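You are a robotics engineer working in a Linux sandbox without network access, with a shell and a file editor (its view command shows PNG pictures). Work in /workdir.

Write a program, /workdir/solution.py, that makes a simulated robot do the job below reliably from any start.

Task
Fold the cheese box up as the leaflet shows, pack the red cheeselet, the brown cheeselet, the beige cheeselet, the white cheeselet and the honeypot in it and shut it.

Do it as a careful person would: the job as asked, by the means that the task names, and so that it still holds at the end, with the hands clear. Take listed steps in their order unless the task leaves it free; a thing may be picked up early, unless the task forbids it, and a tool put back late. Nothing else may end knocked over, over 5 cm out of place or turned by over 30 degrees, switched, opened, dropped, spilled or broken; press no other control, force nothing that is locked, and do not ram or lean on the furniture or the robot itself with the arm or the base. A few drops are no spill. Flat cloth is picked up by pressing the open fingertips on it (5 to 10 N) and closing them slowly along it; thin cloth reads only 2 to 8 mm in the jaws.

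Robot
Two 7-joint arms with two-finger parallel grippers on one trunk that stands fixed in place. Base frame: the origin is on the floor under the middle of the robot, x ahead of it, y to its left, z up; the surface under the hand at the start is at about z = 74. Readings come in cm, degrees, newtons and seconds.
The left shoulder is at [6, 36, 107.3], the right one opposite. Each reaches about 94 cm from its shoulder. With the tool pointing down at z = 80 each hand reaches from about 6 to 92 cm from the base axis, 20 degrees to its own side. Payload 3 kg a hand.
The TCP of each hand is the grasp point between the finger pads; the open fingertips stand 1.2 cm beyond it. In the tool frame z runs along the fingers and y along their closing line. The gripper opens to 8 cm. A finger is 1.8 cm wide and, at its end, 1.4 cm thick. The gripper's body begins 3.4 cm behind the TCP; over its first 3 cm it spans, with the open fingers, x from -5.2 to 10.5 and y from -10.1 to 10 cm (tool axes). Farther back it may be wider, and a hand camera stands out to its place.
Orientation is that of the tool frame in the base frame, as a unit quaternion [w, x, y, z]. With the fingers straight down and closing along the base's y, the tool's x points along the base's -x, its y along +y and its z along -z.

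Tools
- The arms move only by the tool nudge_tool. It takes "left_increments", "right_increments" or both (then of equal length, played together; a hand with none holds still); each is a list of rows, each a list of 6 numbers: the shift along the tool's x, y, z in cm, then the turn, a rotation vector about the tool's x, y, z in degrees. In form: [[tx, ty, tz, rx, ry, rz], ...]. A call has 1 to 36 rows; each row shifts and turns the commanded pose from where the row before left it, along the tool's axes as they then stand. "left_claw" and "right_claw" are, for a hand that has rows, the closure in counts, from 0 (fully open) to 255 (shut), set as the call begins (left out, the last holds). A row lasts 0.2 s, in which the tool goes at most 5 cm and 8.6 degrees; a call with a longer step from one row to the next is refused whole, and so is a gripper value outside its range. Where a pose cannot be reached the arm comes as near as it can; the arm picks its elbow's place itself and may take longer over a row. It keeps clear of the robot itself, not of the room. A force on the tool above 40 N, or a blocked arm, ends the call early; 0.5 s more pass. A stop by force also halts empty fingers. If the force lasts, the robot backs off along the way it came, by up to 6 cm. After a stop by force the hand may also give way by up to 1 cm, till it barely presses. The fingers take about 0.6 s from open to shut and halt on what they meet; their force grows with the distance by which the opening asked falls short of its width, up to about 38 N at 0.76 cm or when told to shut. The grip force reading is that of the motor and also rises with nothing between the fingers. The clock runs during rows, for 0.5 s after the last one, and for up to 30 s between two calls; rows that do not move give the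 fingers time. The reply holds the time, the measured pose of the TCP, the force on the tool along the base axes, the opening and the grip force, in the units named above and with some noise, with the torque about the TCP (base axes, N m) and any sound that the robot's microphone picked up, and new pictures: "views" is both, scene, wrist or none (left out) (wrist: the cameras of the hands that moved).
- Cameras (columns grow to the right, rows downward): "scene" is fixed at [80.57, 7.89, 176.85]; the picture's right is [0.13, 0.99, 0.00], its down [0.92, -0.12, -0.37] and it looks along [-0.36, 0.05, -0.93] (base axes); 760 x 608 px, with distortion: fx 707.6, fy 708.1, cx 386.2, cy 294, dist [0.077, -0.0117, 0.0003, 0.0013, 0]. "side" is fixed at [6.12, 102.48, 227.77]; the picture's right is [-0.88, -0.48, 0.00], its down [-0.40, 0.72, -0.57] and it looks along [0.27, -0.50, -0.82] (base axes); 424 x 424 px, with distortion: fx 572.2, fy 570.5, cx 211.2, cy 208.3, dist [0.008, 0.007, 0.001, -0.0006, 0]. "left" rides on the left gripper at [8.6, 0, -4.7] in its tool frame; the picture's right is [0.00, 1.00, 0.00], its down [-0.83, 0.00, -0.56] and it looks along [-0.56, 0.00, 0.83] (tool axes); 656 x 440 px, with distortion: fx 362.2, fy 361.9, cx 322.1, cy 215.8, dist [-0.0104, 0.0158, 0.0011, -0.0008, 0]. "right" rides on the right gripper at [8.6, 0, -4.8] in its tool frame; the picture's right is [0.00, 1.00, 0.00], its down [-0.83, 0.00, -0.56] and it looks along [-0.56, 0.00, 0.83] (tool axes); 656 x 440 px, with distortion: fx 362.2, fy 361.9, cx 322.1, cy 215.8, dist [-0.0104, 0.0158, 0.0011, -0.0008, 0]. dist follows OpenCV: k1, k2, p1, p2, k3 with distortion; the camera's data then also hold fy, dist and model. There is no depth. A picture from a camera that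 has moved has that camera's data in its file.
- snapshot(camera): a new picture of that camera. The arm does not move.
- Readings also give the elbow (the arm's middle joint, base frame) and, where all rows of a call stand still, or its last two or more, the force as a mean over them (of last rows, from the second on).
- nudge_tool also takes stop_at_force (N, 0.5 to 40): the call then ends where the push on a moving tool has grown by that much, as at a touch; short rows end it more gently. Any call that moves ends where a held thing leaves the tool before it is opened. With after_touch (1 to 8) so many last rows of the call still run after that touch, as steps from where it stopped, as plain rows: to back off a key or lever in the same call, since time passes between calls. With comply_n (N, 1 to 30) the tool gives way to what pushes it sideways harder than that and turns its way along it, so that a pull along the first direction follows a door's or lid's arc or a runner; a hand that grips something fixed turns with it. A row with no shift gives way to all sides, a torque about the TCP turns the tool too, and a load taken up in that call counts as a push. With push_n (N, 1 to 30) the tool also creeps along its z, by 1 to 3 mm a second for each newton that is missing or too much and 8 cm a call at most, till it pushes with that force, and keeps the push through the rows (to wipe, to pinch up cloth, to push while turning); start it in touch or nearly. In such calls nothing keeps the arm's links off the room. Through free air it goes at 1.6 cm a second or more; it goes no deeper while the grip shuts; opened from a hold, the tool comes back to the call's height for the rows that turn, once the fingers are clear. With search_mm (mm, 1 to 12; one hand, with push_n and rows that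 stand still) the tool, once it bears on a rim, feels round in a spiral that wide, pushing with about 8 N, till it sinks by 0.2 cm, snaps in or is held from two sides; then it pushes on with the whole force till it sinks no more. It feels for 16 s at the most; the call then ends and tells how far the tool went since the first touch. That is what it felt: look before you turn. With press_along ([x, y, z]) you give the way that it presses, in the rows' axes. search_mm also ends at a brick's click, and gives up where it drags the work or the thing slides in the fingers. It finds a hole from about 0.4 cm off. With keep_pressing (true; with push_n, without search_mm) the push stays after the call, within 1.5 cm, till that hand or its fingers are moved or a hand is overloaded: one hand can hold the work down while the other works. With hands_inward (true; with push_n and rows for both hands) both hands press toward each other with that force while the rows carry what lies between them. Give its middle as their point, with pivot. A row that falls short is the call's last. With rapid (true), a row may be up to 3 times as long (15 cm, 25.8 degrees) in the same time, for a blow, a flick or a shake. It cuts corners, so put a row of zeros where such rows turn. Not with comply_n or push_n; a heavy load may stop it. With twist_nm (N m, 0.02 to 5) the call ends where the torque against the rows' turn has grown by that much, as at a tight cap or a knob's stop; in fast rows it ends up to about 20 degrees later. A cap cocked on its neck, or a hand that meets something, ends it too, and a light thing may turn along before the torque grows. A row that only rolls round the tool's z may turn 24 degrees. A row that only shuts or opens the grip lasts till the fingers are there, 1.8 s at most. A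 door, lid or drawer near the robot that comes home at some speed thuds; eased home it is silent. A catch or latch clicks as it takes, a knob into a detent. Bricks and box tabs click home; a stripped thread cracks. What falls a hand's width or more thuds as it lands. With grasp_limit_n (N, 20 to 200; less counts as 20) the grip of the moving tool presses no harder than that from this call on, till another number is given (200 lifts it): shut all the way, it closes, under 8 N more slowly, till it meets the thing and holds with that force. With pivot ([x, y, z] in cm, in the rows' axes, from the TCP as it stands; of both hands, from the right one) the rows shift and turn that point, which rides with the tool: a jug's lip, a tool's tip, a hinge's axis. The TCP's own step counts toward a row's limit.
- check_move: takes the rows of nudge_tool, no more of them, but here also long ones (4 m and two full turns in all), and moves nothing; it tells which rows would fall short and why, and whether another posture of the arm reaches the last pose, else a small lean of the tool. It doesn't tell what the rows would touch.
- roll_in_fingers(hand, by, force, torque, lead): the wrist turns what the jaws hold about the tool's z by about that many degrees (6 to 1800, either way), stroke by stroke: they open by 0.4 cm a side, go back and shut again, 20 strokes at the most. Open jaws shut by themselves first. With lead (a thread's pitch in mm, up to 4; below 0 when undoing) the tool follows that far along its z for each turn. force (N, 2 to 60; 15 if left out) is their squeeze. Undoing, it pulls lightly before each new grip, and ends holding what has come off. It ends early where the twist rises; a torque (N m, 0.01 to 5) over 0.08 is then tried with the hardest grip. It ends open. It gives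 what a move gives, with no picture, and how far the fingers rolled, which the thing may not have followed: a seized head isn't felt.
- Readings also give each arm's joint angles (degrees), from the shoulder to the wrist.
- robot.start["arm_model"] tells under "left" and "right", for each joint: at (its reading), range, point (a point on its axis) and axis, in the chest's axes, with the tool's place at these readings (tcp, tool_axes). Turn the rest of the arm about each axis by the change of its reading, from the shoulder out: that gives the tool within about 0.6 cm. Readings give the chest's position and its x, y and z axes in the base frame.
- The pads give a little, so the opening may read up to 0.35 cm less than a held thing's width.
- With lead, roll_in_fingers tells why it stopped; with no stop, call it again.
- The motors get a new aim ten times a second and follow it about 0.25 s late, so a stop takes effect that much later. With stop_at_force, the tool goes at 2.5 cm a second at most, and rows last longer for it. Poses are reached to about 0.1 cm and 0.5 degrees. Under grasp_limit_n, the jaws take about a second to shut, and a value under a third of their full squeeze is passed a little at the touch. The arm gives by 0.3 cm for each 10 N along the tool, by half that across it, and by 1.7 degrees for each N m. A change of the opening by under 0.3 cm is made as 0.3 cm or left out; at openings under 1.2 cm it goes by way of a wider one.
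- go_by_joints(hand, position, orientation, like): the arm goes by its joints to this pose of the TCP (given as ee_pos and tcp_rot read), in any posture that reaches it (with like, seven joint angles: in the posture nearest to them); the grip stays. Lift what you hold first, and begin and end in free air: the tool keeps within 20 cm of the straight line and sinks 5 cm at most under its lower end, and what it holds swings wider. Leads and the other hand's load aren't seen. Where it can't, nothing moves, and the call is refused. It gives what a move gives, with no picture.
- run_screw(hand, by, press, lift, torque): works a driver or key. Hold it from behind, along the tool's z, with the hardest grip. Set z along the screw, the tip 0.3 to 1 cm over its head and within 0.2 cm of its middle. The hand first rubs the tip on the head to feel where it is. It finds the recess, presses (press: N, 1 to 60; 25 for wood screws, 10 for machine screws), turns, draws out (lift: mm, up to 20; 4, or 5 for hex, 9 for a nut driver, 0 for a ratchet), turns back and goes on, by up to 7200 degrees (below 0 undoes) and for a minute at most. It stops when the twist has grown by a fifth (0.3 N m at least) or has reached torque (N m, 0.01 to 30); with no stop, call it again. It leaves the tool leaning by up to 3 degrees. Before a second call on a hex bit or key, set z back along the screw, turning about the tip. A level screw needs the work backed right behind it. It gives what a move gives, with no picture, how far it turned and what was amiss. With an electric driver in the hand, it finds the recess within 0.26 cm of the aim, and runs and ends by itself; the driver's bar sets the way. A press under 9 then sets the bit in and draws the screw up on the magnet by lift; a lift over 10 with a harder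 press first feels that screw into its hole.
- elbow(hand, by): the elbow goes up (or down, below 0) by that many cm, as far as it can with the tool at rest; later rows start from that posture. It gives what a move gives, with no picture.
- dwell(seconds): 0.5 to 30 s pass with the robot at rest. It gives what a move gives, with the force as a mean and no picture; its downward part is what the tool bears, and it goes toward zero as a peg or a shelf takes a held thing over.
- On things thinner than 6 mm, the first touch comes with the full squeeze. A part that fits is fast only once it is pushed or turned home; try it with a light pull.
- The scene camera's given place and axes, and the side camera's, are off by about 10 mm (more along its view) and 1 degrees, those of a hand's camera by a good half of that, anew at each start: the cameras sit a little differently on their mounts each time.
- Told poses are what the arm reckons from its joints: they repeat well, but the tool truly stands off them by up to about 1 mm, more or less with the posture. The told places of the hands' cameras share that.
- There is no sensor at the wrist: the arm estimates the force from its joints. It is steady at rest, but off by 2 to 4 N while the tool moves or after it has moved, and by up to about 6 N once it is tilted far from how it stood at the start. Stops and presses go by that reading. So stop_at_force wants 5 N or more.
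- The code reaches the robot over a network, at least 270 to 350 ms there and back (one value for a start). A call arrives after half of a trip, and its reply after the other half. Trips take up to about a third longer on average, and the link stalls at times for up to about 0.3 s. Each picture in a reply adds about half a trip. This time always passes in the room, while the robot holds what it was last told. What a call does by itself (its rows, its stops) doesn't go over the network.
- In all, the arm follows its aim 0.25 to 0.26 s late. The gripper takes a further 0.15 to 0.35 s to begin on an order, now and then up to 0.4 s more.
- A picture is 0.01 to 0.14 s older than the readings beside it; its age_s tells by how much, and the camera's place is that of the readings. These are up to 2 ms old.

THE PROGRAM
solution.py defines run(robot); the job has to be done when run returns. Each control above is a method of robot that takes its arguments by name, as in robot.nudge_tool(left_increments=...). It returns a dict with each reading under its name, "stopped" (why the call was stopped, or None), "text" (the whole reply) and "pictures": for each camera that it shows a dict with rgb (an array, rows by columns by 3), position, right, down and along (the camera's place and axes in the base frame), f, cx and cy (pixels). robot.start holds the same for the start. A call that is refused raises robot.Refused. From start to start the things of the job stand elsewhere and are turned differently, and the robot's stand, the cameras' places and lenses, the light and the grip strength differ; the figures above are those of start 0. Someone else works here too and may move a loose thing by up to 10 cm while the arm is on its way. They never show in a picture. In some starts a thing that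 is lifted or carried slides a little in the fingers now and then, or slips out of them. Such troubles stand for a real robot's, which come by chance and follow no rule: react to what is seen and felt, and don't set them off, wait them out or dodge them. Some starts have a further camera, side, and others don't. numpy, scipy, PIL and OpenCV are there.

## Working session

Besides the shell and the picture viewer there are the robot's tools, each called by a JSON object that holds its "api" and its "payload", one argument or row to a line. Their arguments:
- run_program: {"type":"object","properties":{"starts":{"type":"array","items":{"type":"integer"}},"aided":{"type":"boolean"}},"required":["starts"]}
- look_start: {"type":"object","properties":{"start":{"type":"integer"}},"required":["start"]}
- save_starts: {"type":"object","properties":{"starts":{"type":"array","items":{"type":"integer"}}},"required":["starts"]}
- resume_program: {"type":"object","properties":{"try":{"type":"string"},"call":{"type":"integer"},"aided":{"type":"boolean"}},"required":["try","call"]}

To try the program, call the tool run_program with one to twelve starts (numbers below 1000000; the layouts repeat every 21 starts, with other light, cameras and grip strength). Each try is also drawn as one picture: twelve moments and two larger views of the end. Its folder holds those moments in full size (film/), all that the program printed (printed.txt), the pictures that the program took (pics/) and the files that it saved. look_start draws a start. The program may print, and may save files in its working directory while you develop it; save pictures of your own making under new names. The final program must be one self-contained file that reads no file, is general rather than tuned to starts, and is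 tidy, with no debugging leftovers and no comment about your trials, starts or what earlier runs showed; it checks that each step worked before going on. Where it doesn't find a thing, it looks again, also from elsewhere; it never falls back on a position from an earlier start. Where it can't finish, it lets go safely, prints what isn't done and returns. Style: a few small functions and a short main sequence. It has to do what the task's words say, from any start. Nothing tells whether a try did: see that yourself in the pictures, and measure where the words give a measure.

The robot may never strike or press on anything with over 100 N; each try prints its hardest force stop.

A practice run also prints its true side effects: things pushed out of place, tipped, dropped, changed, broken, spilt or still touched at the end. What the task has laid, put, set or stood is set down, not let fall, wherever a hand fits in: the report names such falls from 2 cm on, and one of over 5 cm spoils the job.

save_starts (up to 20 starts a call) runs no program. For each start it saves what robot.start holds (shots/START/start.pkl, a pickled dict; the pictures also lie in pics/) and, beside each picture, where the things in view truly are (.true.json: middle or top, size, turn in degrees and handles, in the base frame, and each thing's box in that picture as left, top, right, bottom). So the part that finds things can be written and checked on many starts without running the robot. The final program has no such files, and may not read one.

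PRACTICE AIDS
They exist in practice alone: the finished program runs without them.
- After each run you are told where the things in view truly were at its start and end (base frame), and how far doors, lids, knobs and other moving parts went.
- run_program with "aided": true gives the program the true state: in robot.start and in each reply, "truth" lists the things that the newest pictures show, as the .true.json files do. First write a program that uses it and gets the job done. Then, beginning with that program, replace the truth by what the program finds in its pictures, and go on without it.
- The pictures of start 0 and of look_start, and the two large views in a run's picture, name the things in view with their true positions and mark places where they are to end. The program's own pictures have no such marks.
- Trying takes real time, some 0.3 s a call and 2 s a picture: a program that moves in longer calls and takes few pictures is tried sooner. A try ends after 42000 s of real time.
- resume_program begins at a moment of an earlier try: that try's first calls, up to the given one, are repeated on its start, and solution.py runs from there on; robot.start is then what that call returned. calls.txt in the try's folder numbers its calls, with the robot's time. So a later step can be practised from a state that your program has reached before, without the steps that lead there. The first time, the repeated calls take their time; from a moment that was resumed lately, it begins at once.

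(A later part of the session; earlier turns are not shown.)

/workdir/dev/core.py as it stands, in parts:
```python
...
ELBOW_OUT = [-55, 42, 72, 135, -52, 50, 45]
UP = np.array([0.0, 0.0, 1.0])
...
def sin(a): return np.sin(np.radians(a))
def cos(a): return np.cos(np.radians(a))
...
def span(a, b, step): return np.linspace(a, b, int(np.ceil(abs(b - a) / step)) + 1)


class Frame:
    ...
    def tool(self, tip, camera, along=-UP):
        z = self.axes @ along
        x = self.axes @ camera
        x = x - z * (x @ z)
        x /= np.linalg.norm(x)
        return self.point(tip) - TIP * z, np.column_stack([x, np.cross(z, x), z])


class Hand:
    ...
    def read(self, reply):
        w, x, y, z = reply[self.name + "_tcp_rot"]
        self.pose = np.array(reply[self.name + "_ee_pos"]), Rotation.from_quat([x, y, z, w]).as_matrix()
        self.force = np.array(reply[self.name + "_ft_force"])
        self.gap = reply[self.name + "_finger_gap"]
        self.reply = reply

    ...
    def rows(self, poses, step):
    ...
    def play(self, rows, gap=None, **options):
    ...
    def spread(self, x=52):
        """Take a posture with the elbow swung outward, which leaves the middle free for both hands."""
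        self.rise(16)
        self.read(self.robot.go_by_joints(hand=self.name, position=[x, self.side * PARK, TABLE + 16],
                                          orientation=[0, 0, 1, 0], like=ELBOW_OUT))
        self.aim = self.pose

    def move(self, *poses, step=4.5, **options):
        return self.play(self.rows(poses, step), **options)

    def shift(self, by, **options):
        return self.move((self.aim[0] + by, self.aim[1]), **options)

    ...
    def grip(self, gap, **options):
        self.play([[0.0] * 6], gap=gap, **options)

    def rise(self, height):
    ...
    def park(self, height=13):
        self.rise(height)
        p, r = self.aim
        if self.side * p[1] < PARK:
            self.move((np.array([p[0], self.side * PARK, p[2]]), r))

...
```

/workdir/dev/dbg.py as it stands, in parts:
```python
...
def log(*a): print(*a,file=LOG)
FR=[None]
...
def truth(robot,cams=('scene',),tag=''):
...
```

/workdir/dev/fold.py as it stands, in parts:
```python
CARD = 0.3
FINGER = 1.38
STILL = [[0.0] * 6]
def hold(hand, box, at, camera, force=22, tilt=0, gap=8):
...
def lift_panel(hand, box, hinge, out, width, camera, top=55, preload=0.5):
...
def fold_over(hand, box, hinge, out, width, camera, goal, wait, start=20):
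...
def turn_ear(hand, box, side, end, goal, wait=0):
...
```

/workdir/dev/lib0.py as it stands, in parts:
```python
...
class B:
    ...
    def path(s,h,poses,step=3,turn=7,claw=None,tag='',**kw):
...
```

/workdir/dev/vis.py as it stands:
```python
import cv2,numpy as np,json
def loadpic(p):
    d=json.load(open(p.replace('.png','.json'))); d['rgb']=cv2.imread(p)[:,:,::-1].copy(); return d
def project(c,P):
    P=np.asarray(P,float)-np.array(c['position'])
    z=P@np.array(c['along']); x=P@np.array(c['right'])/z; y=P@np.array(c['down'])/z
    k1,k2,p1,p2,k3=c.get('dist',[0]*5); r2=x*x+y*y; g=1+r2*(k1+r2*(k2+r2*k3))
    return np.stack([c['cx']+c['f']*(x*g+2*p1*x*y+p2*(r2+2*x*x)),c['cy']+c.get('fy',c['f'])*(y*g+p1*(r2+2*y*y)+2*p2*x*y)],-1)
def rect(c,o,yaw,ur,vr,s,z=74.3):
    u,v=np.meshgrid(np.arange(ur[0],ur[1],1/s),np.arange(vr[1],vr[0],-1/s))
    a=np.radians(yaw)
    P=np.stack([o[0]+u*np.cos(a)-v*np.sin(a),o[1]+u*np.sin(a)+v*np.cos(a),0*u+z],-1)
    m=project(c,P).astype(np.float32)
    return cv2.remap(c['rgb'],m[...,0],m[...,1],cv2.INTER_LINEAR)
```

```bash
cd /workdir
python3 - <<'EOF'
s=open('/workdir/dev/core.py').read()
s=s.replace('''    def move(self, *poses, step=4.5, **options):
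        return self.play(self.rows(poses, step), **options)
''','''    def move(self, *poses, step=4.5, **options):
        return self.play(self.rows(poses, min(step, 2.5) if self.other.pressing else step), **options)
''')
open('/workdir/dev/core.py','w').write(s)
EOF
cat > dev/exp.py <<'EOF'
def run(robot):
    global TR
    K,F=Hand(robot,'left'),Hand(robot,'right'); L,R=K,F; K.other,F.other=F,K
    box=Frame([51.6,5.9,74.0],[cos(2.7),sin(2.7),0],[-sin(2.7),cos(2.7),0]); FR[0]=box
    W=[K]
    TR=lambda tag:truth(robot,[W[0].name],tag)
    R.pressing=True
    R.rise(3)
    L.park(); hold(F,box,(0,-18.3),-V)
    for s,w in ((1,25),(-1,25)):
        fold_over(K,box,np.array([s*8.65,-3,0]),s*U,4.85,V,142,w)
    turn_ear(K,box,-1,1,140); turn_ear(K,box,1,1,140)
    F.rise(13)
    hold(K,box,(0,19),V); W[0]=F
    turn_ear(F,box,-1,-1,140); turn_ear(F,box,1,-1,140)
    K.rise(13); F.park()
    hold(K,box,(0,12.4),-U)
    log('off',lift_panel(F,box,np.array([0,-9.15,0]),-V,10.3,-U,top=55,preload=0.4))
    truth(robot,['scene','left','right'],'end')
EOF
dev/mk
```

```text
(no output)
```

{"api": "resume_program", "payload": {
  "try": "026_start15",
  "call": 37,
  "aided": true
}}

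```text
start 15: the program ran to its end; ended at 327 s after 87 calls; force stops 1, the hardest at 40 N; side effects: pw box is still touched; pw box lid is still touched; picture: runs/027_start15/film.png
truly, at the start (base frame, cm): cheese box middle [51.5, 5.8, 74.1], turned 3.0 degrees; red cheeselet middle [44.6, 47.6, 75.2], turned 106.0 degrees; cheese box inside top [51.5, 6.0, 74.3], turned 3.0 degrees; brown cheeselet middle [63.6, 48.2, 75.2], turned 24.0 degrees; beige cheeselet middle [75.3, 31.6, 75.2], turned 150.0 degrees; white cheeselet middle [60.9, -23.9, 75.2], turned -144.0 degrees; honeypot middle [79.2, -22.6, 75.5], turned 165.0 degrees; cheese box wall top middle [52.1, -8.6, 74.1], turned to -0.0 degrees (shut 90.0, open 0.0); cheese box front wall middle [52.0, -5.8, 74.1], turned to -0.0 degrees (shut 90.0, open 0.0); cheese box inner wall middle [52.2, -11.3, 74.1], turned to 0.0 degrees (shut 90.0, open 0.0); cheese box left front ear middle [40.9, -6.4, 74.1], turned to -0.0 degrees (shut 90.0, open 0.0); cheese box left lid wing middle [40.4, 28.4, 74.1], turned to 0.0 degrees (shut 90.0, open 0.0); cheese box left side middle [40.4, 5.3, 74.1], turned to 0.0 degrees (shut 90.0, open 0.0); cheese box right front ear middle [63.1, -5.4, 74.1], turned to -0.0 degrees (shut 90.0, open 0.0); cheese box lid middle [50.5, 28.5, 74.1], turned to 0.0 degrees (shut 90.0, open 0.0); cheese box lid flap middle [50.0, 39.1, 74.1], turned to 0.0 degrees (shut 90.0, open 0.0)
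truly, at the end (base frame, cm): cheese box middle [51.6, 5.8, 74.1], turned 3.0 degrees; red cheeselet middle [44.6, 47.6, 75.2], turned 106.0 degrees; cheese box inside top [51.6, 6.0, 74.3], turned 3.0 degrees; brown cheeselet middle [63.6, 48.2, 75.2], turned 24.0 degrees; beige cheeselet middle [75.3, 31.6, 75.2], turned 150.0 degrees; white cheeselet middle [60.9, -23.9, 75.2], turned -144.0 degrees; honeypot middle [79.2, -22.6, 75.5], turned 165.0 degrees; cheese box back wall middle [50.9, 17.4, 74.1], turned to -0.0 degrees (shut 90.0, open 0.0); cheese box inner wall middle [52.5, -10.9, 76.5], turned to 0.7 degrees (shut 90.0, open 0.0); cheese box left back ear middle [44.7, 15.0, 76.9], turned to 75.1 degrees (shut 90.0, open 0.0); cheese box right back ear middle [57.7, 15.7, 77.2], turned to 76.2 degrees (shut 90.0, open 0.0); cheese box wall top middle [52.4, -8.3, 75.7], turned to 0.6 degrees (shut 90.0, open 0.0); cheese box lid middle [50.3, 28.5, 74.1], turned to 0.0 degrees (shut 90.0, open 0.0); cheese box front wall middle [52.2, -5.7, 74.9], turned to 16.7 degrees (shut 90.0, open 0.0); cheese box left front ear middle [46.0, -3.9, 77.0], turned to 78.1 degrees (shut 90.0, open 0.0); cheese box right front ear middle [58.6, -3.3, 77.2], turned to 77.2 degrees (shut 90.0, open 0.0)
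truly, parts that move: cheese box wall top turns from 90 (shut) to 0 (open) degrees: -0 at the start, -0.1 to 14.3 on the way, 0.6 at the end; cheese box front wall turns from 90 (shut) to 0 (open) degrees: -0 at the start, -0.1 to 40.1 on the way, 16.7 at the end; cheese box inner wall turns from 90 (shut) to 0 (open) degrees: 0 at the start, 0 to 13.1 on the way, 0.7 at the end; cheese box left front ear turns from 90 (shut) to 0 (open) degrees: -0 at the start, -4.6 to 147.7 on the way, 78.1 at the end; cheese box left lid wing turns from 90 (shut) to 0 (open) degrees: 0 at the start, 0 to 0.1 on the way, 0.1 at the end; cheese box left side turns from 90 (shut) to 0 (open) degrees: 0 at the start, 0 to 137.7 on the way, 82.2 at the end; cheese box right front ear turns from 90 (shut) to 0 (open) degrees: -0 at the start, -1.1 to 144.6 on the way, 77.2 at the end; cheese box lid turns from 90 (shut) to 0 (open) degrees: 0 at the start, 0 to 0 on the way, 0 at the end
```

```bash
cd /workdir && dev/tr 150; dev/lg | grep -E "limit|reach" | cut -c1-200
```

```text
t118.3 L 26 tip [ 7.22 -3.06 2.81] err [ 0.06 -0.06 0.23] r0.2 F [0.94 0.76 6.9 ] g0.00 E [ 37 40 117] oF [ 1.1 0.05 22.5 ] 
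 TRUTH over [51.4, 5.8, 74.1] 4.0 0 LS=22.0 RBE=-1.1 RFE=-1.1 RS=135.1
t149.0 L 3 tip [12.6 -2.97 9.08] err [ 0.02 0.02 -0.1 ] r0.3 F [0.11 0.2 0.3 ] g0.00 E [ 36 40 118] oF [-0.29 0.11 20.4 ] 
 TRUTH rest [51.4, 5.8, 74.2] 4.0 0 LS=22.0 RBE=-1.1 RFE=-1.1 RS=80.4
t166.7 L 26 tip [-7.3 -2.86 2.6 ] err [-0.13 0.14 0.02] r0.4 F [-6.84 3.53 4.1 ] g0.00 E [ 30 32 129] oF [ 1.7 -0.08 22.8 ] 
 TRUTH over [51.7, 5.8, 74.2] 3.0 0 LBE=-4.8 LFE=-4.6 LS=137.7 RFE=-1.1 RS=80.4
t197.4 L 3 tip [-12.53 -2.91 9.08] err [ 0.05 0.09 -0.1 ] r0.3 F [-0.55 -0.98 1. ] g0.00 E [ 24 33 134] oF [ 1.39 -0.17 23.5 ] 
 TRUTH rest [51.7, 5.8, 74.2] 3.0 0 LBE=-1.0 LFE=-1.0 LS=82.0 RFE=-1.1 RS=80.4
t208.6 L 25 tip [-5.17 6.79 2.89] err [ 0.12 0.06 -0.11] r0.3 F [0.08 1.8 1.6 ] g0.00 E [ 28 37 131] oF [ 1.64 0.82 20.9 ] 
 TRUTH ear over [51.7, 5.8, 74.2] 3.0 0 LBE=141.0 LFE=-1.0 LS=81.2 RBE=-1.1 RFE=-1.1
t213.3 L 3 tip [-5.98 12.45 8.82] err [ 0.05 0.14 -0.18] r0.3 F [ 0.05 -1. -0.7 ] g0.00 E [ 21 39 136] oF [ 1.24 0.74 23.3 ] 
 TRUTH ear rest [51.7, 5.8, 74.2] 3.0 0 LBE=75.2 LFE=-1.0 LS=76.2 RFE=-1.1
t227.4 L 25 tip [5.34 6.78 2.9 ] err [ 0.06 0.05 -0.1 ] r0.3 F [-0.51 1.83 -0.5 ] g0.00 E [ 32 39 127] oF [ 1.65 1.02 21.3 ] 
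 TRUTH ear over [51.7, 5.9, 74.2] 3.0 0 LBE=75.2 LFE=-1.0 RBE=143.3 RFE=-1.1 RS=78.9
t232.1 L 3 tip [ 6.12 12.38 8.88] err [ 0.09 0.07 -0.12] r0.3 F [ 0.89 -0.14 0.6 ] g0.00 E [ 28 42 131] oF [ 2.35 1.09 20.2 ] 
 TRUTH ear rest [51.7, 5.9, 74.2] 3.0 0 LBE=75.2 LFE=-1.0 RBE=76.2 RFE=-1.1 RS=74.7
t258.4 R 25 tip [-5.18 -6.75 3.08] err [ 0.1 -0.01 0.08] r0.3 F [-0.88 -1.66 1. ] g0.00 E [ 15 -13 129] oF [ 0.36 -0.92 20.5 ] 
 TRUTH ear over [51.6, 5.8, 74.2] 3.0 0 LBE=75.1 LFE=147.2 LS=87.9
t263.4 R 3 tip [ -5.95 -12.38 8.97] err [ 0.07 -0.08 -0.03] r0.3 F [-0.7 0.03 -0.1 ] g0.00 E [ 13 -19 134] oF [-0.61 -0.17 21.9 ] 
 TRUTH ear rest [51.6, 5.8, 74.2] 3.0 0 LBE=75.1 LFE=78.1 RBE=76.2
t280.1 R 25 tip [ 5.44 -6.73 3.1 ] err [0.16 0.01 0.1 ] r0.3 F [-1.34 -0.84 1.5 ] g0.00 E [ 20 -12 124] oF [-0.32 -0.49 21.6 ] 
 TRUTH ear over [51.6, 5.8, 74.2] 3.0 0 RBE=76.2 RFE=144.1 RS=81.7
t284.9 R 3 tip [ 6.19 -12.32 9.11] err [ 0.16 -0.01 0.11] r0.3 F [ 0.72 0.47 -0.2 ] g0.00 E [ 19 -15 129] oF [-0.5 -0.08 22. ] 
 TRUTH ear rest [51.6, 5.8, 74.2] 3.0 0 LBE=75.1 RBE=76.2 RFE=77.2
t320.4 R 19 tip [ 0.14 -16.51 8.12] err [-0.02 -0.24 0.02] r0.2 F [ 0.38 -4.72 3.5 ] g0.00 E [ 13 -12 128] oF [-1.23 1.46 22.3 ] 
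 TRUTH lifted [51.6, 5.8, 74.1] 3.0 0 FW=40.1 IW=13.1 LBE=75.1 LFE=78.1 RBE=76.2 RFE=77.2 WT=14.3
t324.7 R 3 tip [ 0.15 -20.31 5.52] err [-0.01 0.03 -0.06] r0.1 F [-0.44 1.22 0.2 ] g0.00 E [ 14 -12 127] oF [-0.93 1.45 21.7 ] 
off 0.06072503807238405
 TRUTH end [51.6, 5.8, 74.1] 3.0 0 FW=16.7 IW=0.7 LBE=75.1 LFE=78.1 RBE=76.2 RFE=77.2 WT=0.6
```

```bash
cd /workdir && tail -8 runs/027_start15/calls.txt; cat > dev/exp.py <<'EOF'
def run(robot):
    global TR
    K,F=Hand(robot,'left'),Hand(robot,'right'); L,R=K,F; K.other,F.other=F,K
    box=Frame([51.6,5.8,74.0],[cos(2.7),sin(2.7),0],[-sin(2.7),cos(2.7),0]); FR[0]=box
    TR=lambda tag:truth(robot,[F.name],tag)
    K.pressing=True
    g=3.3
    at=lambda v,z:box.tool([0,v-g/2-FINGER,z],-U)
    F.move(at(-21.5,5.5)); F.grip(g)
    arc=lambda a:at(-9.15-10.2*cos(a),0.15+10.2*sin(a)-1.1)
    F.move(at(-20,2.2),*[arc(a) for a in span(17,60,4)]); TR('60')
    F.move(*[arc(a) for a in span(60,96,4)]); TR('96')
    top=lambda a:at(-8.8+3.9*sin(a),5.3+3.9*cos(a))
    for a,b in ((10,40),(40,65),(65,90)):
        F.move(*[top(x) for x in span(a,b,5)]); TR(b)
    for z in (4.2,3,1.5):
        F.move(at(-4.9,z),step=0.4); TR(z)
    K.rise(8)
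    F.move(box.tool([0,-8.45,1.3],-U),gap=2.2,step=0.2); TR('g2.2')
    F.move(box.tool([0,-8.8,1.0],-U),gap=0,step=0.2,grasp_limit_n=25); F.play(STILL*5); TR('g0')
    F.grip(3); F.shift(9*UP)
    truth(robot,['scene','left','right'],'end')
EOF
dev/mk
```

```text
117 315.7 s nudge_tool
118 320.4 s nudge_tool
119 320.8 s snapshot
120 323.1 s nudge_tool
121 324.7 s nudge_tool
122 325.2 s snapshot
123 325.7 s snapshot
124 326.2 s snapshot
```

{"api": "resume_program", "payload": {
  "try": "027_start15",
  "call": 122,
  "aided": true
}}

```text
start 15: the program crashed; ended at 348 s after 16 calls; force stops 1, the hardest at 47 N; side effects: pw box is still touched; pw box inner is still touched; pw box lid is still touched; picture: runs/028_start15/film.png
truly, at the start (base frame, cm): cheese box middle [51.5, 5.8, 74.1], turned 3.0 degrees; red cheeselet middle [44.6, 47.6, 75.2], turned 106.0 degrees; cheese box inside top [51.5, 6.0, 74.3], turned 3.0 degrees; brown cheeselet middle [63.6, 48.2, 75.2], turned 24.0 degrees; beige cheeselet middle [75.3, 31.6, 75.2], turned 150.0 degrees; white cheeselet middle [60.9, -23.9, 75.2], turned -144.0 degrees; honeypot middle [79.2, -22.6, 75.5], turned 165.0 degrees; cheese box wall top middle [52.1, -8.6, 74.1], turned to -0.0 degrees (shut 90.0, open 0.0); cheese box front wall middle [52.0, -5.8, 74.1], turned to -0.0 degrees (shut 90.0, open 0.0); cheese box inner wall middle [52.2, -11.3, 74.1], turned to 0.0 degrees (shut 90.0, open 0.0); cheese box left front ear middle [40.9, -6.4, 74.1], turned to -0.0 degrees (shut 90.0, open 0.0); cheese box left lid wing middle [40.4, 28.4, 74.1], turned to 0.0 degrees (shut 90.0, open 0.0); cheese box left side middle [40.4, 5.3, 74.1], turned to 0.0 degrees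 (shut 90.0, open 0.0); cheese box right front ear middle [63.1, -5.4, 74.1], turned to -0.0 degrees (shut 90.0, open 0.0); cheese box lid middle [50.5, 28.5, 74.1], turned to 0.0 degrees (shut 90.0, open 0.0); cheese box lid flap middle [50.0, 39.1, 74.1], turned to 0.0 degrees (shut 90.0, open 0.0)
truly, at the end (base frame, cm): cheese box middle [51.7, 5.9, 74.1], turned 3.0 degrees; brown cheeselet middle [63.6, 48.2, 75.2], turned 24.0 degrees; beige cheeselet middle [75.3, 31.6, 75.2], turned 150.0 degrees; white cheeselet middle [60.9, -23.9, 75.2], turned -144.0 degrees; honeypot middle [79.2, -22.6, 75.5], turned 165.0 degrees; cheese box back wall middle [51.0, 17.5, 74.1], turned to -0.0 degrees (shut 90.0, open 0.0); cheese box wall top middle [52.2, -2.8, 79.2], turned to 64.2 degrees (shut 90.0, open 0.0); cheese box inner wall middle [52.1, -0.1, 79.2], turned to 27.7 degrees (shut 90.0, open 0.0); cheese box front wall middle [52.3, -3.2, 76.6], turned to 90.7 degrees (shut 90.0, open 0.0); cheese box right back ear middle [57.3, 15.8, 76.8], turned to 76.1 degrees (shut 90.0, open 0.0); cheese box left front ear middle [46.3, -2.9, 76.8], turned to 97.1 degrees (shut 90.0, open 0.0); cheese box left back ear middle [45.0, 15.1, 76.8], turned to 75.1 degrees (shut 90.0, open 0.0); cheese box right front ear middle [58.1, -2.2, 76.8], turned to 95.9 degrees (shut 90.0, open 0.0); cheese box lid middle [50.4, 28.6, 74.1], turned to 0.0 degrees (shut 90.0, open 0.0); cheese box left side middle [42.9, 5.4, 76.6], turned to 85.0 degrees (shut 90.0, open 0.0); cheese box right side middle [60.5, 6.4, 76.6], turned to 85.6 degrees (shut 90.0, open 0.0)
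truly, parts that move: cheese box wall top turns from 90 (shut) to 0 (open) degrees: -0 at the start, -0.1 to 64.2 on the way, 64.2 at the end; cheese box front wall turns from 90 (shut) to 0 (open) degrees: -0 at the start, -0.1 to 94.2 on the way, 90.7 at the end; cheese box inner wall turns from 90 (shut) to 0 (open) degrees: 0 at the start, 0 to 31.4 on the way, 27.7 at the end; cheese box left front ear turns from 90 (shut) to 0 (open) degrees: -0 at the start, -4.6 to 147.7 on the way, 97.1 at the end; cheese box left lid wing turns from 90 (shut) to 0 (open) degrees: 0 at the start, 0 to 0.1 on the way, 0.1 at the end; cheese box left side turns from 90 (shut) to 0 (open) degrees: 0 at the start, 0 to 137.7 on the way, 85 at the end; cheese box right front ear turns from 90 (shut) to 0 (open) degrees: -0 at the start, -1.1 to 144.6 on the way, 95.9 at the end; cheese box lid turns from 90 (shut) to 0 (open) degrees: 0 at the start, 0 to 0 on the way, 0 at the end
Traceback (most recent call last):
  File "solution.py", line 274, in run
    F.move(at(-4.9,z),step=0.4); TR(z)
    ~~~~~~^^^^^^^^^^^^^^^^^^^^^
  File "solution.py", line 91, in move
    return self.play(self.rows(poses, min(step, 2.5) if self.other.pressing else step), **options)
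                     ~~~~~~~~~^^^^^^^^^^^^^^^^^^^^^^^^^^^^^^^^^^^^^^^^^^^^^^^^^^^^^^^^
  File "solution.py", line 180, in rows
    if m<0.2: raise Failed('hands would touch')
              ^^^^^^^^^^^^^^^^^^^^^^^^^^^^^^^^^
<run_path>.Failed: hands would touch
```

```bash
cd /workdir && dev/tr 200; dev/lg | grep -E "limit|reach|click" | cut -c1-200
```

```text
t331.9 R 14 tip [ 0.04 -17.35 7.97] err [ 0.04 -0.07 0.09] r0.1 F [-1.27 -1.44 0.8 ] g3.28 E [ 13 -12 128] oF [-1.03 1.45 22.2 ] 
 TRUTH 60 [51.6, 5.8, 74.1] 3.0 0 FW=53.1 IW=7.1 LBE=75.1 LFE=80.3 RBE=76.2 RFE=77.2 WT=8.1
t335.3 R 10 tip [ 0.08 -11.22 9.2 ] err [ 0.08 -0.1 0.01] r0.1 F [ 0.39 -2.32 1. ] g3.28 E [ 12 -11 127] oF [-1.13 1.55 22.4 ] 
 TRUTH 96 [51.6, 5.8, 74.1] 3.0 0 FW=90.9 IW=6.5 LBE=75.1 LFE=92.6 RBE=76.2 RFE=92.0 WT=7.8
t338.2 R 7 tip [ 0.05 -9.4 8.48] err [ 0.06 -0.08 0.19] r0.4 F [-0.09 -1.9 5.4 ] g3.28 E [ 12 -10 127] oF [-1.03 1.55 22.5 ] 
 TRUTH 40 [51.6, 5.8, 74.1] 3.0 0 FW=94.2 IW=13.1 LBE=75.1 LFE=112.1 RBE=76.1 RFE=106.5 WT=22.0
RES CLEARANCE 0.6 right [-0. -8.3 8.2]
t340.7 R 6 tip [ 0.06 -8.21 7.17] err [0.06 0.07 0.22] r0.4 F [ 0.39 -0.22 6.5 ] g3.30 E [ 12 -10 126] oF [-1.13 1.55 22.6 ] 
 TRUTH 65 [51.6, 5.8, 74.1] 3.0 0 FW=93.8 IW=13.2 LBE=75.1 LFE=109.2 LS=78.4 RBE=76.1 RFE=108.0 WT=46.3
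RES CLEARANCE 0.3 right [ 0. -7.93 6.55]
t343.3 R 6 tip [ 0.05 -7.84 5.73] err [0.05 0.06 0.43] r1.3 F [-2.69 0.33 10.7 ] g3.34 E [ 13 -10 125] oF [-0.92 1.65 22.3 ] 
 TRUTH 90 [51.6, 5.8, 74.1] 3.0 0 FW=92.5 IW=21.0 LBE=75.1 LFE=111.5 LS=82.5 RBE=76.1 RFE=112.0 WT=60.5
RES CLEARANCE 0.3 right [ 0. -7.93 5.45]
t345.3 R 3 tip [ 0.04 -7.82 5.31] err [0.04 0.08 1.11] r1.4 F [-6.24 -0.81 25.6 ] g3.30 E [ 13 -9 125] oF [-0.23 1.41 22. ] 
 TRUTH 4.2 [51.6, 5.8, 74.1] 3.0 0 FW=92.0 IW=31.4 LBE=75.1 LFE=111.7 LS=84.7 RBE=76.1 RFE=112.2 WT=59.5
RES CLEARANCE 0.3 right [ 0. -7.93 4.25]
t347.4 R 4 tip [ 0.18 -7.83 5.27] err [0.18 0.05 2.27] r2.1 F [1.54 0.73 5.4 ] g3.31 E [ 13 -9 125] oF [-0.68 2.63 3.7 ] STOP
 TRUTH 3 [51.7, 5.9, 74.1] 3.0 0 FW=90.7 IW=27.7 LBE=75.1 LFE=97.1 LS=85.0 RBE=76.1 RFE=95.9 WT=64.2
RES CLEARANCE 0.2 right [ 0. -7.93 2.75]
t347.4 R 4 tip [ 0.18 -7.83  5.27] err [0.18 0.05 2.27] r2.1 F [1.54 0.73 5.4 ] g3.31 E [ 13  -9 125] oF [-0.68  2.63  3.7 ] STOP row 4 (right hand): the force on the tool passed its limit at 47  
```

```bash
cd /workdir
sed -n 40,56p runs/027_start15/calls.txt; cat > dev/exp.py <<'EOF'
def run(robot):
    global TR
    K,F=Hand(robot,'left'),Hand(robot,'right'); L,R=K,F; K.other,F.other=F,K
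    box=Frame([51.4,5.8,74.0],[cos(3.5),sin(3.5),0],[-sin(3.5),cos(3.5),0]); FR[0]=box
    TR=lambda tag:truth(robot,[K.name],tag)
    F.pressing=True
    hinge,out=np.array([8.65,-3,0]),U
    def at(angle, radius=3.75):
        reach = radius * cos(angle) + CARD / 2 * sin(angle) + FINGER
        height = radius * sin(angle) + CARD / 2 * (1 - cos(angle))
        return box.tool(hinge + reach * out + max(height, 0.2) * UP, V)
    a0=142
    for a in (150,158,165,172):
        K.move(*[at(x) for x in span(a0,a,4)]); TR(a)
        K.move(*[at(x) for x in span(a,70,8)]); TR('rest'); a0=70
    truth(robot,['scene','left','right'],'end')
EOF
dev/mk
```

```text
40 91.1 s nudge_tool
41 93.0 s nudge_tool
42 94.5 s nudge_tool
43 96.7 s nudge_tool
44 101.2 s nudge_tool
45 103.7 s nudge_tool
46 105.3 s nudge_tool
47 106.8 s nudge_tool
48 108.3 s nudge_tool
49 112.2 s nudge_tool
50 118.3 s nudge_tool
51 144.2 s dwell
52 144.5 s snapshot
53 147.5 s nudge_tool
54 149.0 s nudge_tool
55 149.4 s snapshot
56 150.8 s nudge_tool
```

{"api": "resume_program", "payload": {
  "try": "027_start15",
  "call": 50,
  "aided": true
}}

```text
start 15: the program ran to its end; ended at 158 s after 19 calls; force stops 0; side effects: pw box inner is still touched; picture: runs/029_start15/film.png
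truly, at the start (base frame, cm): cheese box middle [51.5, 5.8, 74.1], turned 3.0 degrees; red cheeselet middle [44.6, 47.6, 75.2], turned 106.0 degrees; cheese box inside top [51.5, 6.0, 74.3], turned 3.0 degrees; brown cheeselet middle [63.6, 48.2, 75.2], turned 24.0 degrees; beige cheeselet middle [75.3, 31.6, 75.2], turned 150.0 degrees; white cheeselet middle [60.9, -23.9, 75.2], turned -144.0 degrees; honeypot middle [79.2, -22.6, 75.5], turned 165.0 degrees; cheese box wall top middle [52.1, -8.6, 74.1], turned to -0.0 degrees (shut 90.0, open 0.0); cheese box front wall middle [52.0, -5.8, 74.1], turned to -0.0 degrees (shut 90.0, open 0.0); cheese box inner wall middle [52.2, -11.3, 74.1], turned to 0.0 degrees (shut 90.0, open 0.0); cheese box left front ear middle [40.9, -6.4, 74.1], turned to -0.0 degrees (shut 90.0, open 0.0); cheese box left lid wing middle [40.4, 28.4, 74.1], turned to 0.0 degrees (shut 90.0, open 0.0); cheese box left side middle [40.4, 5.3, 74.1], turned to 0.0 degrees (shut 90.0, open 0.0); cheese box right front ear middle [63.1, -5.4, 74.1], turned to -0.0 degrees (shut 90.0, open 0.0); cheese box lid middle [50.5, 28.5, 74.1], turned to 0.0 degrees (shut 90.0, open 0.0); cheese box lid flap middle [50.0, 39.1, 74.1], turned to 0.0 degrees (shut 90.0, open 0.0)
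truly, at the end (base frame, cm): cheese box middle [51.4, 5.8, 74.2], turned 4.0 degrees; brown cheeselet middle [63.6, 48.2, 75.2], turned 24.0 degrees; beige cheeselet middle [75.3, 31.6, 75.2], turned 150.0 degrees; white cheeselet middle [60.9, -23.9, 75.2], turned -144.0 degrees; honeypot middle [79.2, -22.6, 75.5], turned 165.0 degrees; cheese box inner wall middle [52.6, -11.3, 74.1], turned to 0.1 degrees (shut 90.0, open 0.0); cheese box wall top middle [52.4, -8.5, 74.1], turned to -0.1 degrees (shut 90.0, open 0.0); cheese box right side middle [60.1, 6.5, 76.6], turned to 87.3 degrees (shut 90.0, open 0.0); cheese box front wall middle [52.2, -5.8, 74.2], turned to 0.0 degrees (shut 90.0, open 0.0); cheese box right front ear middle [61.6, -5.1, 76.6], turned to -12.5 degrees (shut 90.0, open 0.0); cheese box left front ear middle [41.3, -6.6, 75.1], turned to 0.0 degrees (shut 90.0, open 0.0); cheese box right back ear middle [59.9, 18.0, 76.6], turned to -12.7 degrees (shut 90.0, open 0.0); cheese box back wall middle [50.5, 17.4, 74.2], turned to 0.0 degrees (shut 90.0, open 0.0); cheese box left side middle [40.5, 5.1, 75.1], turned to 22.0 degrees (shut 90.0, open 0.0); cheese box right lid wing middle [59.8, 29.5, 74.2], turned to 0.0 degrees (shut 90.0, open 0.0); cheese box left back ear middle [39.7, 16.6, 75.1], turned to 0.0 degrees (shut 90.0, open 0.0)
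truly, parts that move: cheese box wall top turns from 90 (shut) to 0 (open) degrees: -0 at the start, -0.1 to -0 on the way, -0.1 at the end; cheese box front wall turns from 90 (shut) to 0 (open) degrees: -0 at the start, -0 to -0 on the way, 0 at the end; cheese box inner wall turns from 90 (shut) to 0 (open) degrees: 0 at the start, 0 to 0.1 on the way, 0.1 at the end; cheese box left front ear turns from 90 (shut) to 0 (open) degrees: -0 at the start, -0 to -0 on the way, 0 at the end; cheese box left lid wing turns from 90 (shut) to 0 (open) degrees: 0 at the start, 0 to 0 on the way, 0 at the end; cheese box left side turns from 90 (shut) to 0 (open) degrees: 0 at the start, 0 to 22 on the way, 22 at the end; cheese box right front ear turns from 90 (shut) to 0 (open) degrees: -0 at the start, -24.6 to -0 on the way, -12.5 at the end; cheese box lid turns from 90 (shut) to 0 (open) degrees: 0 at the start, 0 to 0 on the way, 0 at the end
```

```bash
cd /workdir && dev/tr 200; dev/lg | grep -E "limit|reach|click" | cut -c1-200; python3 - <<'EOF'
import sys; sys.path.insert(0,'dev')
from vis import *
import glob
f=sorted(glob.glob('runs/026_start15/pics/*.png'))
print(f)
c=loadpic(glob.glob('shots/15/pics/*scene.png')[0])
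EOF
```

```text
t119.8 L 3 tip [ 7.13 -3.06 2.54] err [ 0.27 -0.06 0.39] r0.2 F [ 5.96 -0.77 12.5 ] g0.00 E [ 37 40 117] oF [ 1.1 -0.07 22.7 ] 
 TRUTH 150 [51.4, 5.8, 74.1] 4.0 0 LS=22.0 RFE=-5.8 RS=139.8
t123.5 L 11 tip [11.44 -2.98 3.29] err [-0.01 0.02 -0.33] r0.1 F [ 0.88 -0.35 -0.7 ] g0.00 E [ 37 39 116] oF [ 0.81 0.15 23. ] 
 TRUTH rest [51.4, 5.8, 74.2] 4.0 0 LS=22.0 RFE=-0.7 RS=77.1
t129.8 L 23 tip [ 7.11 -2.99 2.19] err [0.49 0.01 0.5 ] r0.5 F [11.56 0.6 16.8 ] g0.00 E [ 37 40 117] oF [-0.51 -0.17 21. ] 
 TRUTH 158 [51.4, 5.8, 74.1] 4.0 0 LS=22.0 RFE=-10.7 RS=142.5
t133.7 L 12 tip [11.42 -2.99 3.29] err [-0.03 0.01 -0.33] r0.1 F [0.21 0.09 0.1 ] g0.00 E [ 37 39 116] oF [-0.8 -0.05 21.2 ] 
 TRUTH rest [51.4, 5.8, 74.2] 4.0 0 LS=22.0 RFE=-3.3 RS=82.0
t140.2 L 25 tip [ 7.01 -3.01 2.04] err [ 0.55 -0. 0.77] r0.5 F [11.33 1.71 20.8 ] g0.00 E [ 37 40 117] oF [-1.35 -0.72 23.8 ] 
 TRUTH 165 [51.4, 5.8, 74.1] 4.0 0 LS=22.0 RFE=-17.0 RS=145.1
t144.3 L 13 tip [11.48 -3. 3.31] err [ 0.02 0. -0.31] r0.1 F [0.83 0.45 0.3 ] g0.00 E [ 37 39 116] oF [-0.41 -0.08 20.8 ] 
 TRUTH rest [51.4, 5.8, 74.2] 4.0 0 LS=22.0 RFE=-7.6 RS=84.8
t151.2 L 27 tip [ 6.88 -2.96 1.83] err [0.54 0.04 1.01] r0.4 F [ 8.59 4.48 29.2 ] g0.00 E [ 37 40 117] oF [-0.64 -0.56 23.2 ] 
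 TRUTH 172 [51.4, 5.8, 74.1] 4.0 0 LS=22.0 RFE=-24.6 RS=148.1
t155.7 L 14 tip [11.46 -2.99 3.37] err [ 0.01 0.01 -0.25] r0.1 F [0.41 0.18 1. ] g0.00 E [ 37 39 116] oF [-0.61 -0.16 21.2 ] 
 TRUTH rest [51.4, 5.8, 74.2] 4.0 0 LS=22.0 RFE=-12.5 RS=87.3
 TRUTH end [51.4, 5.8, 74.2] 4.0 0 LS=22.0 RBE=-12.7 RFE=-12.5 RS=87.3
['runs/026_start15/pics/000_left.png', 'runs/026_start15/pics/000_right.png', 'runs/026_start15/pics/000_scene.png', 'runs/026_start15/pics/000_side.png', 'runs/026_start15/pics/021_right.png', 'runs/026_start15/pics/048_left.png']
```

```bash
cd /workdir
sed -i 's/if m<0.2: raise/if m<0.05: raise/' dev/dbg.py; sed -n 122,140p runs/028_start15/calls.txt; cat > dev/exp.py <<'EOF'
def run(robot):
    global TR
    K,F=Hand(robot,'left'),Hand(robot,'right'); L,R=K,F; K.other,F.other=F,K
    box=Frame([51.6,5.8,74.0],[cos(2.7),sin(2.7),0],[-sin(2.7),cos(2.7),0]); FR[0]=box
    TR=lambda tag:truth(robot,[F.name],tag)
    K.pressing=True
    g=3.3
    at=lambda v,z:box.tool([0,v-g/2-FINGER,z],-U)
    top=lambda a:at(-8.8+3.9*sin(a),5.3+3.9*cos(a))
    for up in (75,60,75):
        F.move(*[top(x) for x in span(90,up,5)]); TR('up')
        F.move(*[top(x) for x in span(up,90,5)]); TR('down')
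        F.move(at(-4.9,4.8),step=0.15); TR('4.8')
    for z in (4.2,3,1.5):
        if not F.move(at(-5.0,z),step=0.2,stop_at_force=20): break
        TR(z)
    TR('end')
EOF
dev/mk
```

```text
122 325.2 s snapshot
123 326.6 s nudge_tool
124 328.1 s nudge_tool
125 331.9 s nudge_tool
126 332.3 s snapshot
127 335.3 s nudge_tool
128 335.7 s snapshot
129 338.2 s nudge_tool
130 338.5 s snapshot
131 340.7 s nudge_tool
132 341.1 s snapshot
133 343.3 s nudge_tool
134 343.6 s snapshot
135 345.3 s nudge_tool
136 345.6 s snapshot
137 347.4 s nudge_tool
138 347.7 s snapshot
```

{"api": "resume_program", "payload": {
  "try": "028_start15",
  "call": 134,
  "aided": true
}}

```text
start 15: the program ran to its end; ended at 374 s after 25 calls; force stops 0; side effects: pw box is still touched; pw box inner is still touched; pw box lid is still touched; picture: runs/030_start15/film.png
truly, at the start (base frame, cm): cheese box middle [51.5, 5.8, 74.1], turned 3.0 degrees; red cheeselet middle [44.6, 47.6, 75.2], turned 106.0 degrees; cheese box inside top [51.5, 6.0, 74.3], turned 3.0 degrees; brown cheeselet middle [63.6, 48.2, 75.2], turned 24.0 degrees; beige cheeselet middle [75.3, 31.6, 75.2], turned 150.0 degrees; white cheeselet middle [60.9, -23.9, 75.2], turned -144.0 degrees; honeypot middle [79.2, -22.6, 75.5], turned 165.0 degrees; cheese box wall top middle [52.1, -8.6, 74.1], turned to -0.0 degrees (shut 90.0, open 0.0); cheese box front wall middle [52.0, -5.8, 74.1], turned to -0.0 degrees (shut 90.0, open 0.0); cheese box inner wall middle [52.2, -11.3, 74.1], turned to 0.0 degrees (shut 90.0, open 0.0); cheese box left front ear middle [40.9, -6.4, 74.1], turned to -0.0 degrees (shut 90.0, open 0.0); cheese box left lid wing middle [40.4, 28.4, 74.1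], turned to 0.0 degrees (shut 90.0, open 0.0); cheese box left side middle [40.4, 5.3, 74.1], turned to 0.0 degrees (shut 90.0, open 0.0); cheese box right front ear middle [63.1, -5.4, 74.1], turned to -0.0 degrees (shut 90.0, open 0.0); cheese box lid middle [50.5, 28.5, 74.1], turned to 0.0 degrees (shut 90.0, open 0.0); cheese box lid flap middle [50.0, 39.1, 74.1], turned to 0.0 degrees (shut 90.0, open 0.0)
truly, at the end (base frame, cm): cheese box middle [51.6, 5.9, 74.1], turned 3.0 degrees; red cheeselet middle [44.6, 47.6, 75.2], turned 106.0 degrees; cheese box inside top [51.6, 6.0, 74.3], turned 3.0 degrees; brown cheeselet middle [63.6, 48.2, 75.2], turned 24.0 degrees; beige cheeselet middle [75.3, 31.6, 75.2], turned 150.0 degrees; white cheeselet middle [60.9, -23.9, 75.2], turned -144.0 degrees; honeypot middle [79.2, -22.6, 75.5], turned 165.0 degrees; cheese box inner wall middle [52.1, -1.6, 76.8], turned to 57.3 degrees (shut 90.0, open 0.0); cheese box front wall middle [52.2, -3.3, 76.6], turned to 88.6 degrees (shut 90.0, open 0.0); cheese box back wall middle [51.0, 17.5, 74.1], turned to -0.0 degrees (shut 90.0, open 0.0); cheese box wall top middle [52.1, -3.1, 79.0], turned to 97.2 degrees (shut 90.0, open 0.0); cheese box left front ear middle [46.4, -3.3, 76.6], turned to 89.5 degrees (shut 90.0, open 0.0); cheese box right back ear middle [57.0, 15.7, 76.6], turned to 76.1 degrees (shut 90.0, open 0.0); cheese box left back ear middle [45.1, 15.0, 76.6], turned to 75.1 degrees (shut 90.0, open 0.0); cheese box lid middle [50.3, 28.5, 74.1], turned to 0.0 degrees (shut 90.0, open 0.0); cheese box left side middle [43.0, 5.4, 76.6], turned to 90.1 degrees (shut 90.0, open 0.0)
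truly, parts that move: cheese box wall top turns from 90 (shut) to 0 (open) degrees: -0 at the start, -0 to 97.5 on the way, 97.2 at the end; cheese box front wall turns from 90 (shut) to 0 (open) degrees: -0 at the start, -0 to 94.2 on the way, 88.6 at the end; cheese box inner wall turns from 90 (shut) to 0 (open) degrees: 0 at the start, 0 to 57.3 on the way, 57.3 at the end; cheese box left front ear turns from 90 (shut) to 0 (open) degrees: -0 at the start, -0 to 112.1 on the way, 89.5 at the end; cheese box left lid wing turns from 90 (shut) to 0 (open) degrees: 0 at the start, 0 to 0.1 on the way, 0.1 at the end; cheese box left side turns from 90 (shut) to 0 (open) degrees: 0 at the start, 0 to 90.1 on the way, 90.1 at the end; cheese box right front ear turns from 90 (shut) to 0 (open) degrees: -0 at the start, -0 to 112 on the way, 89.5 at the end; cheese box lid turns from 90 (shut) to 0 (open) degrees: 0 at the start, 0 to 0 on the way, 0 at the end
```

```bash
cd /workdir && dev/tr 200 | grep -v CLEAR | sed -E 's/E \[[^]]*\]//; s/ [LR]BE=[0-9.]*//g'; dev/lg | grep -E "limit|reach|click" | cut -c1-200
```

```text
t345.5 R 4 tip [ 0.04 -8.15 5.99] err [ 0.05 -0.07 -0.32] r0.9 F [ 2.8 -0.13 2.5 ] g3.30  oF [-1.51 1.87 22.6 ] 
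 TRUTH up [51.6, 5.8, 74.1] 3.0 0 FW=89.2 IW=17.8 LFE=98.5 RFE=101.1 WT=64.9
t347.7 R 4 tip [ 0.04 -8.02 5.28] err [ 0.04 -0.09 -0.02] r0.1 F [-0.01 -2.3 10.4 ] g3.32  oF [-0.83 1.54 22. ] 
 TRUTH down [51.6, 5.8, 74.1] 3.0 0 FW=89.6 IW=22.2 LFE=99.0 RFE=101.7 WT=70.6
t349.9 R 4 tip [ 0.06 -8.04 4.85] err [ 0.06 -0.12 0.05] r0.3 F [-1.38 -1.74 11.9 ] g3.32  oF [-0.52 1.63 21.7 ] 
 TRUTH 4.8 [51.6, 5.8, 74.1] 3.0 0 FW=89.6 IW=22.2 LFE=98.6 RFE=101.5 WT=79.0
t352.7 R 7 tip [-0.05 -8.57 6.92] err [-0.04 -0.09 -0.33] r1.1 F [-0.78 -1.67 1.2 ] g3.29  oF [-1.31 1.86 22.6 ] 
 TRUTH up [51.6, 5.8, 74.1] 3.0 0 FW=86.6 IW=13.4 LFE=89.2 RFE=89.9 WT=58.9
t355.6 R 7 tip [ 0.05 -8.1 5.13] err [ 0.05 -0.16 -0.17] r0.5 F [-1.28 -1.74 8. ] g3.30  oF [-1.21 1.86 22.4 ] 
 TRUTH down [51.6, 5.8, 74.1] 3.0 0 FW=87.3 IW=18.7 LFE=92.0 RFE=93.0 WT=78.4
t357.8 R 4 tip [ 0.05 -8.07 4.76] err [ 0.05 -0.14 -0.04] r0.2 F [-1.43 -2.74 8.4 ] g3.31  oF [-0.91 1.94 22.6 ] 
 TRUTH 4.8 [51.6, 5.8, 74.1] 3.0 0 FW=87.7 IW=20.5 LFE=92.1 RFE=92.9 WT=84.2
t360.1 R 4 tip [ 0.03 -8.19 5.97] err [ 0.04 -0.1 -0.34] r1.2 F [ 1.27 -0.76 1.3 ] g3.29  oF [-1.1 2.05 22.3 ] 
 TRUTH up [51.6, 5.8, 74.1] 3.0 0 FW=86.8 IW=14.7 LFE=89.4 RFE=89.9 WT=70.8
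t362.3 R 4 tip [ 0.04 -8.13 5.12] err [ 0.04 -0.18 -0.18] r0.7 F [-0.99 -1.96 5.9 ] g3.30  oF [-0.91 1.94 22.4 ] 
 TRUTH down [51.6, 5.8, 74.1] 3.0 0 FW=86.5 IW=17.2 LFE=89.5 RFE=90.1 WT=81.3
t364.5 R 4 tip [ 0.04 -8.13 4.66] err [ 0.05 -0.19 -0.14] r0.4 F [-0.09 -2. 7.5 ] g3.30  oF [-1.2 2.06 22.6 ] 
 TRUTH 4.8 [51.6, 5.8, 74.1] 3.0 0 FW=86.7 IW=18.7 LFE=89.8 RFE=90.0 WT=88.3
t366.8 R 4 tip [ 0.05 -8.2 4.08] err [ 0.05 -0.16 -0.12] r0.6 F [0.91 0.16 7. ] g3.31  oF [-1.11 1.85 22.5 ] 
 TRUTH 4.2 [51.6, 5.9, 74.1] 3.0 0 FW=87.6 IW=21.5 LFE=89.9 RFE=89.9 WT=96.9
t369.5 R 7 tip [ 0.06 -8.18 3. ] err [ 0.06 -0.15 0. ] r0.1 F [ 1. -2.15 7.9 ] g3.32  oF [-1.3 2.16 22.6 ] 
 TRUTH 3 [51.6, 5.9, 74.1] 3.0 0 FW=88.2 IW=40.1 LFE=89.5 RFE=89.5 WT=97.5
t372.5 R 8 tip [ 0.04 -8.26 1.31] err [ 0.04 -0.23 -0.19] r0.1 F [ 1.66 -2.98 5.4 ] g3.34  oF [-0.91 1.85 21.9 ] 
 TRUTH 1.5 [51.6, 5.9, 74.1] 3.0 0 FW=88.6 IW=57.3 LFE=89.5 RFE=89.5 WT=97.2
 TRUTH end [51.6, 5.9, 74.1] 3.0 0 FW=88.6 IW=57.3 LFE=89.5 RFE=89.5 WT=97.2
```

```bash
cd /workdir
tail -3 runs/030_start15/calls.txt; cat > dev/exp.py <<'EOF'
def run(robot):
    global TR
    K,F=Hand(robot,'left'),Hand(robot,'right'); L,R=K,F; K.other,F.other=F,K
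    box=Frame([51.6,5.9,74.0],[cos(2.7),sin(2.7),0],[-sin(2.7),cos(2.7),0]); FR[0]=box
    TR=lambda tag:truth(robot,[F.name],tag)
    K.pressing=True
    K.rise(13)
    F.move(box.tool([0,-8.5,1.2],-U),gap=2.2,step=0.2); TR('g2.2')
    F.move(box.tool([0,-8.8,1.0],-U),gap=0,step=0.2,grasp_limit_n=25); F.play(STILL*5); TR('g0')
    log('RES',F.reply['text'])
    F.grip(3); TR('open'); F.shift(12*UP)
    truth(robot,['scene','left','right'],'end')
EOF
dev/mk
```

```text
157 372.5 s nudge_tool
158 372.9 s snapshot
159 373.4 s snapshot
```

{"api": "resume_program", "payload": {
  "try": "030_start15",
  "call": 159,
  "aided": true
}}

```text
start 15: the program ran to its end; ended at 389 s after 13 calls; force stops 0; side effects: none; picture: runs/031_start15/film.png
truly, at the start (base frame, cm): cheese box middle [51.5, 5.8, 74.1], turned 3.0 degrees; red cheeselet middle [44.6, 47.6, 75.2], turned 106.0 degrees; cheese box inside top [51.5, 6.0, 74.3], turned 3.0 degrees; brown cheeselet middle [63.6, 48.2, 75.2], turned 24.0 degrees; beige cheeselet middle [75.3, 31.6, 75.2], turned 150.0 degrees; white cheeselet middle [60.9, -23.9, 75.2], turned -144.0 degrees; honeypot middle [79.2, -22.6, 75.5], turned 165.0 degrees; cheese box wall top middle [52.1, -8.6, 74.1], turned to -0.0 degrees (shut 90.0, open 0.0); cheese box front wall middle [52.0, -5.8, 74.1], turned to -0.0 degrees (shut 90.0, open 0.0); cheese box inner wall middle [52.2, -11.3, 74.1], turned to 0.0 degrees (shut 90.0, open 0.0); cheese box left front ear middle [40.9, -6.4, 74.1], turned to -0.0 degrees (shut 90.0, open 0.0); cheese box left lid wing middle [40.4, 28.4, 74.1], turned to 0.0 degrees (shut 90.0, open 0.0); cheese box left side middle [40.4, 5.3, 74.1], turned to 0.0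 degrees (shut 90.0, open 0.0); cheese box right front ear middle [63.1, -5.4, 74.1], turned to -0.0 degrees (shut 90.0, open 0.0); cheese box lid middle [50.5, 28.5, 74.1], turned to 0.0 degrees (shut 90.0, open 0.0); cheese box lid flap middle [50.0, 39.1, 74.1], turned to 0.0 degrees (shut 90.0, open 0.0)
truly, at the end (base frame, cm): cheese box middle [51.6, 5.8, 74.2], turned 3.0 degrees; red cheeselet middle [44.6, 47.6, 75.2], turned 106.0 degrees; cheese box inside top [51.6, 6.0, 74.3], turned 3.0 degrees; brown cheeselet middle [63.6, 48.2, 75.2], turned 24.0 degrees; beige cheeselet middle [75.3, 31.6, 75.2], turned 150.0 degrees; white cheeselet middle [60.9, -23.9, 75.2], turned -144.0 degrees; honeypot middle [79.2, -22.6, 75.5], turned 165.0 degrees; cheese box wall top middle [52.0, -3.0, 79.1], turned to 77.8 degrees (shut 90.0, open 0.0); cheese box inner wall middle [52.0, -2.6, 76.8], turned to 101.2 degrees (shut 90.0, open 0.0); cheese box front wall middle [52.0, -3.3, 76.6], turned to 89.6 degrees (shut 90.0, open 0.0); cheese box right front ear middle [57.8, -2.7, 76.7], turned to 89.6 degrees (shut 90.0, open 0.0); cheese box left back ear middle [45.1, 15.1, 76.7], turned to 74.9 degrees (shut 90.0, open 0.0); cheese box right back ear middle [57.2, 15.6, 76.7], turned to 75.9 degrees (shut 90.0, open 0.0); cheese box back wall middle [51.1, 17.4, 74.1], turned to -0.0 degrees (shut 90.0, open 0.0); cheese box left side middle [42.9, 5.4, 76.6], turned to 88.6 degrees (shut 90.0, open 0.0); cheese box right side middle [60.3, 6.2, 76.6], turned to 88.6 degrees (shut 90.0, open 0.0)
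truly, parts that move: cheese box wall top turns from 90 (shut) to 0 (open) degrees: -0 at the start, -0 to 97.5 on the way, 77.8 at the end; cheese box front wall turns from 90 (shut) to 0 (open) degrees: -0 at the start, -0 to 92.5 on the way, 89.6 at the end; cheese box inner wall turns from 90 (shut) to 0 (open) degrees: 0 at the start, 0 to 101.3 on the way, 101.2 at the end; cheese box left front ear turns from 90 (shut) to 0 (open) degrees: -0 at the start, -0 to 111.5 on the way, 89.6 at the end; cheese box left lid wing turns from 90 (shut) to 0 (open) degrees: 0 at the start, 0 to 0 on the way, 0 at the end; cheese box left side turns from 90 (shut) to 0 (open) degrees: 0 at the start, 0 to 90.1 on the way, 88.6 at the end; cheese box right front ear turns from 90 (shut) to 0 (open) degrees: -0 at the start, -0 to 89.6 on the way, 89.6 at the end; cheese box lid turns from 90 (shut) to 0 (open) degrees: 0 at the start, 0 to 0 on the way, -0 at the end
```

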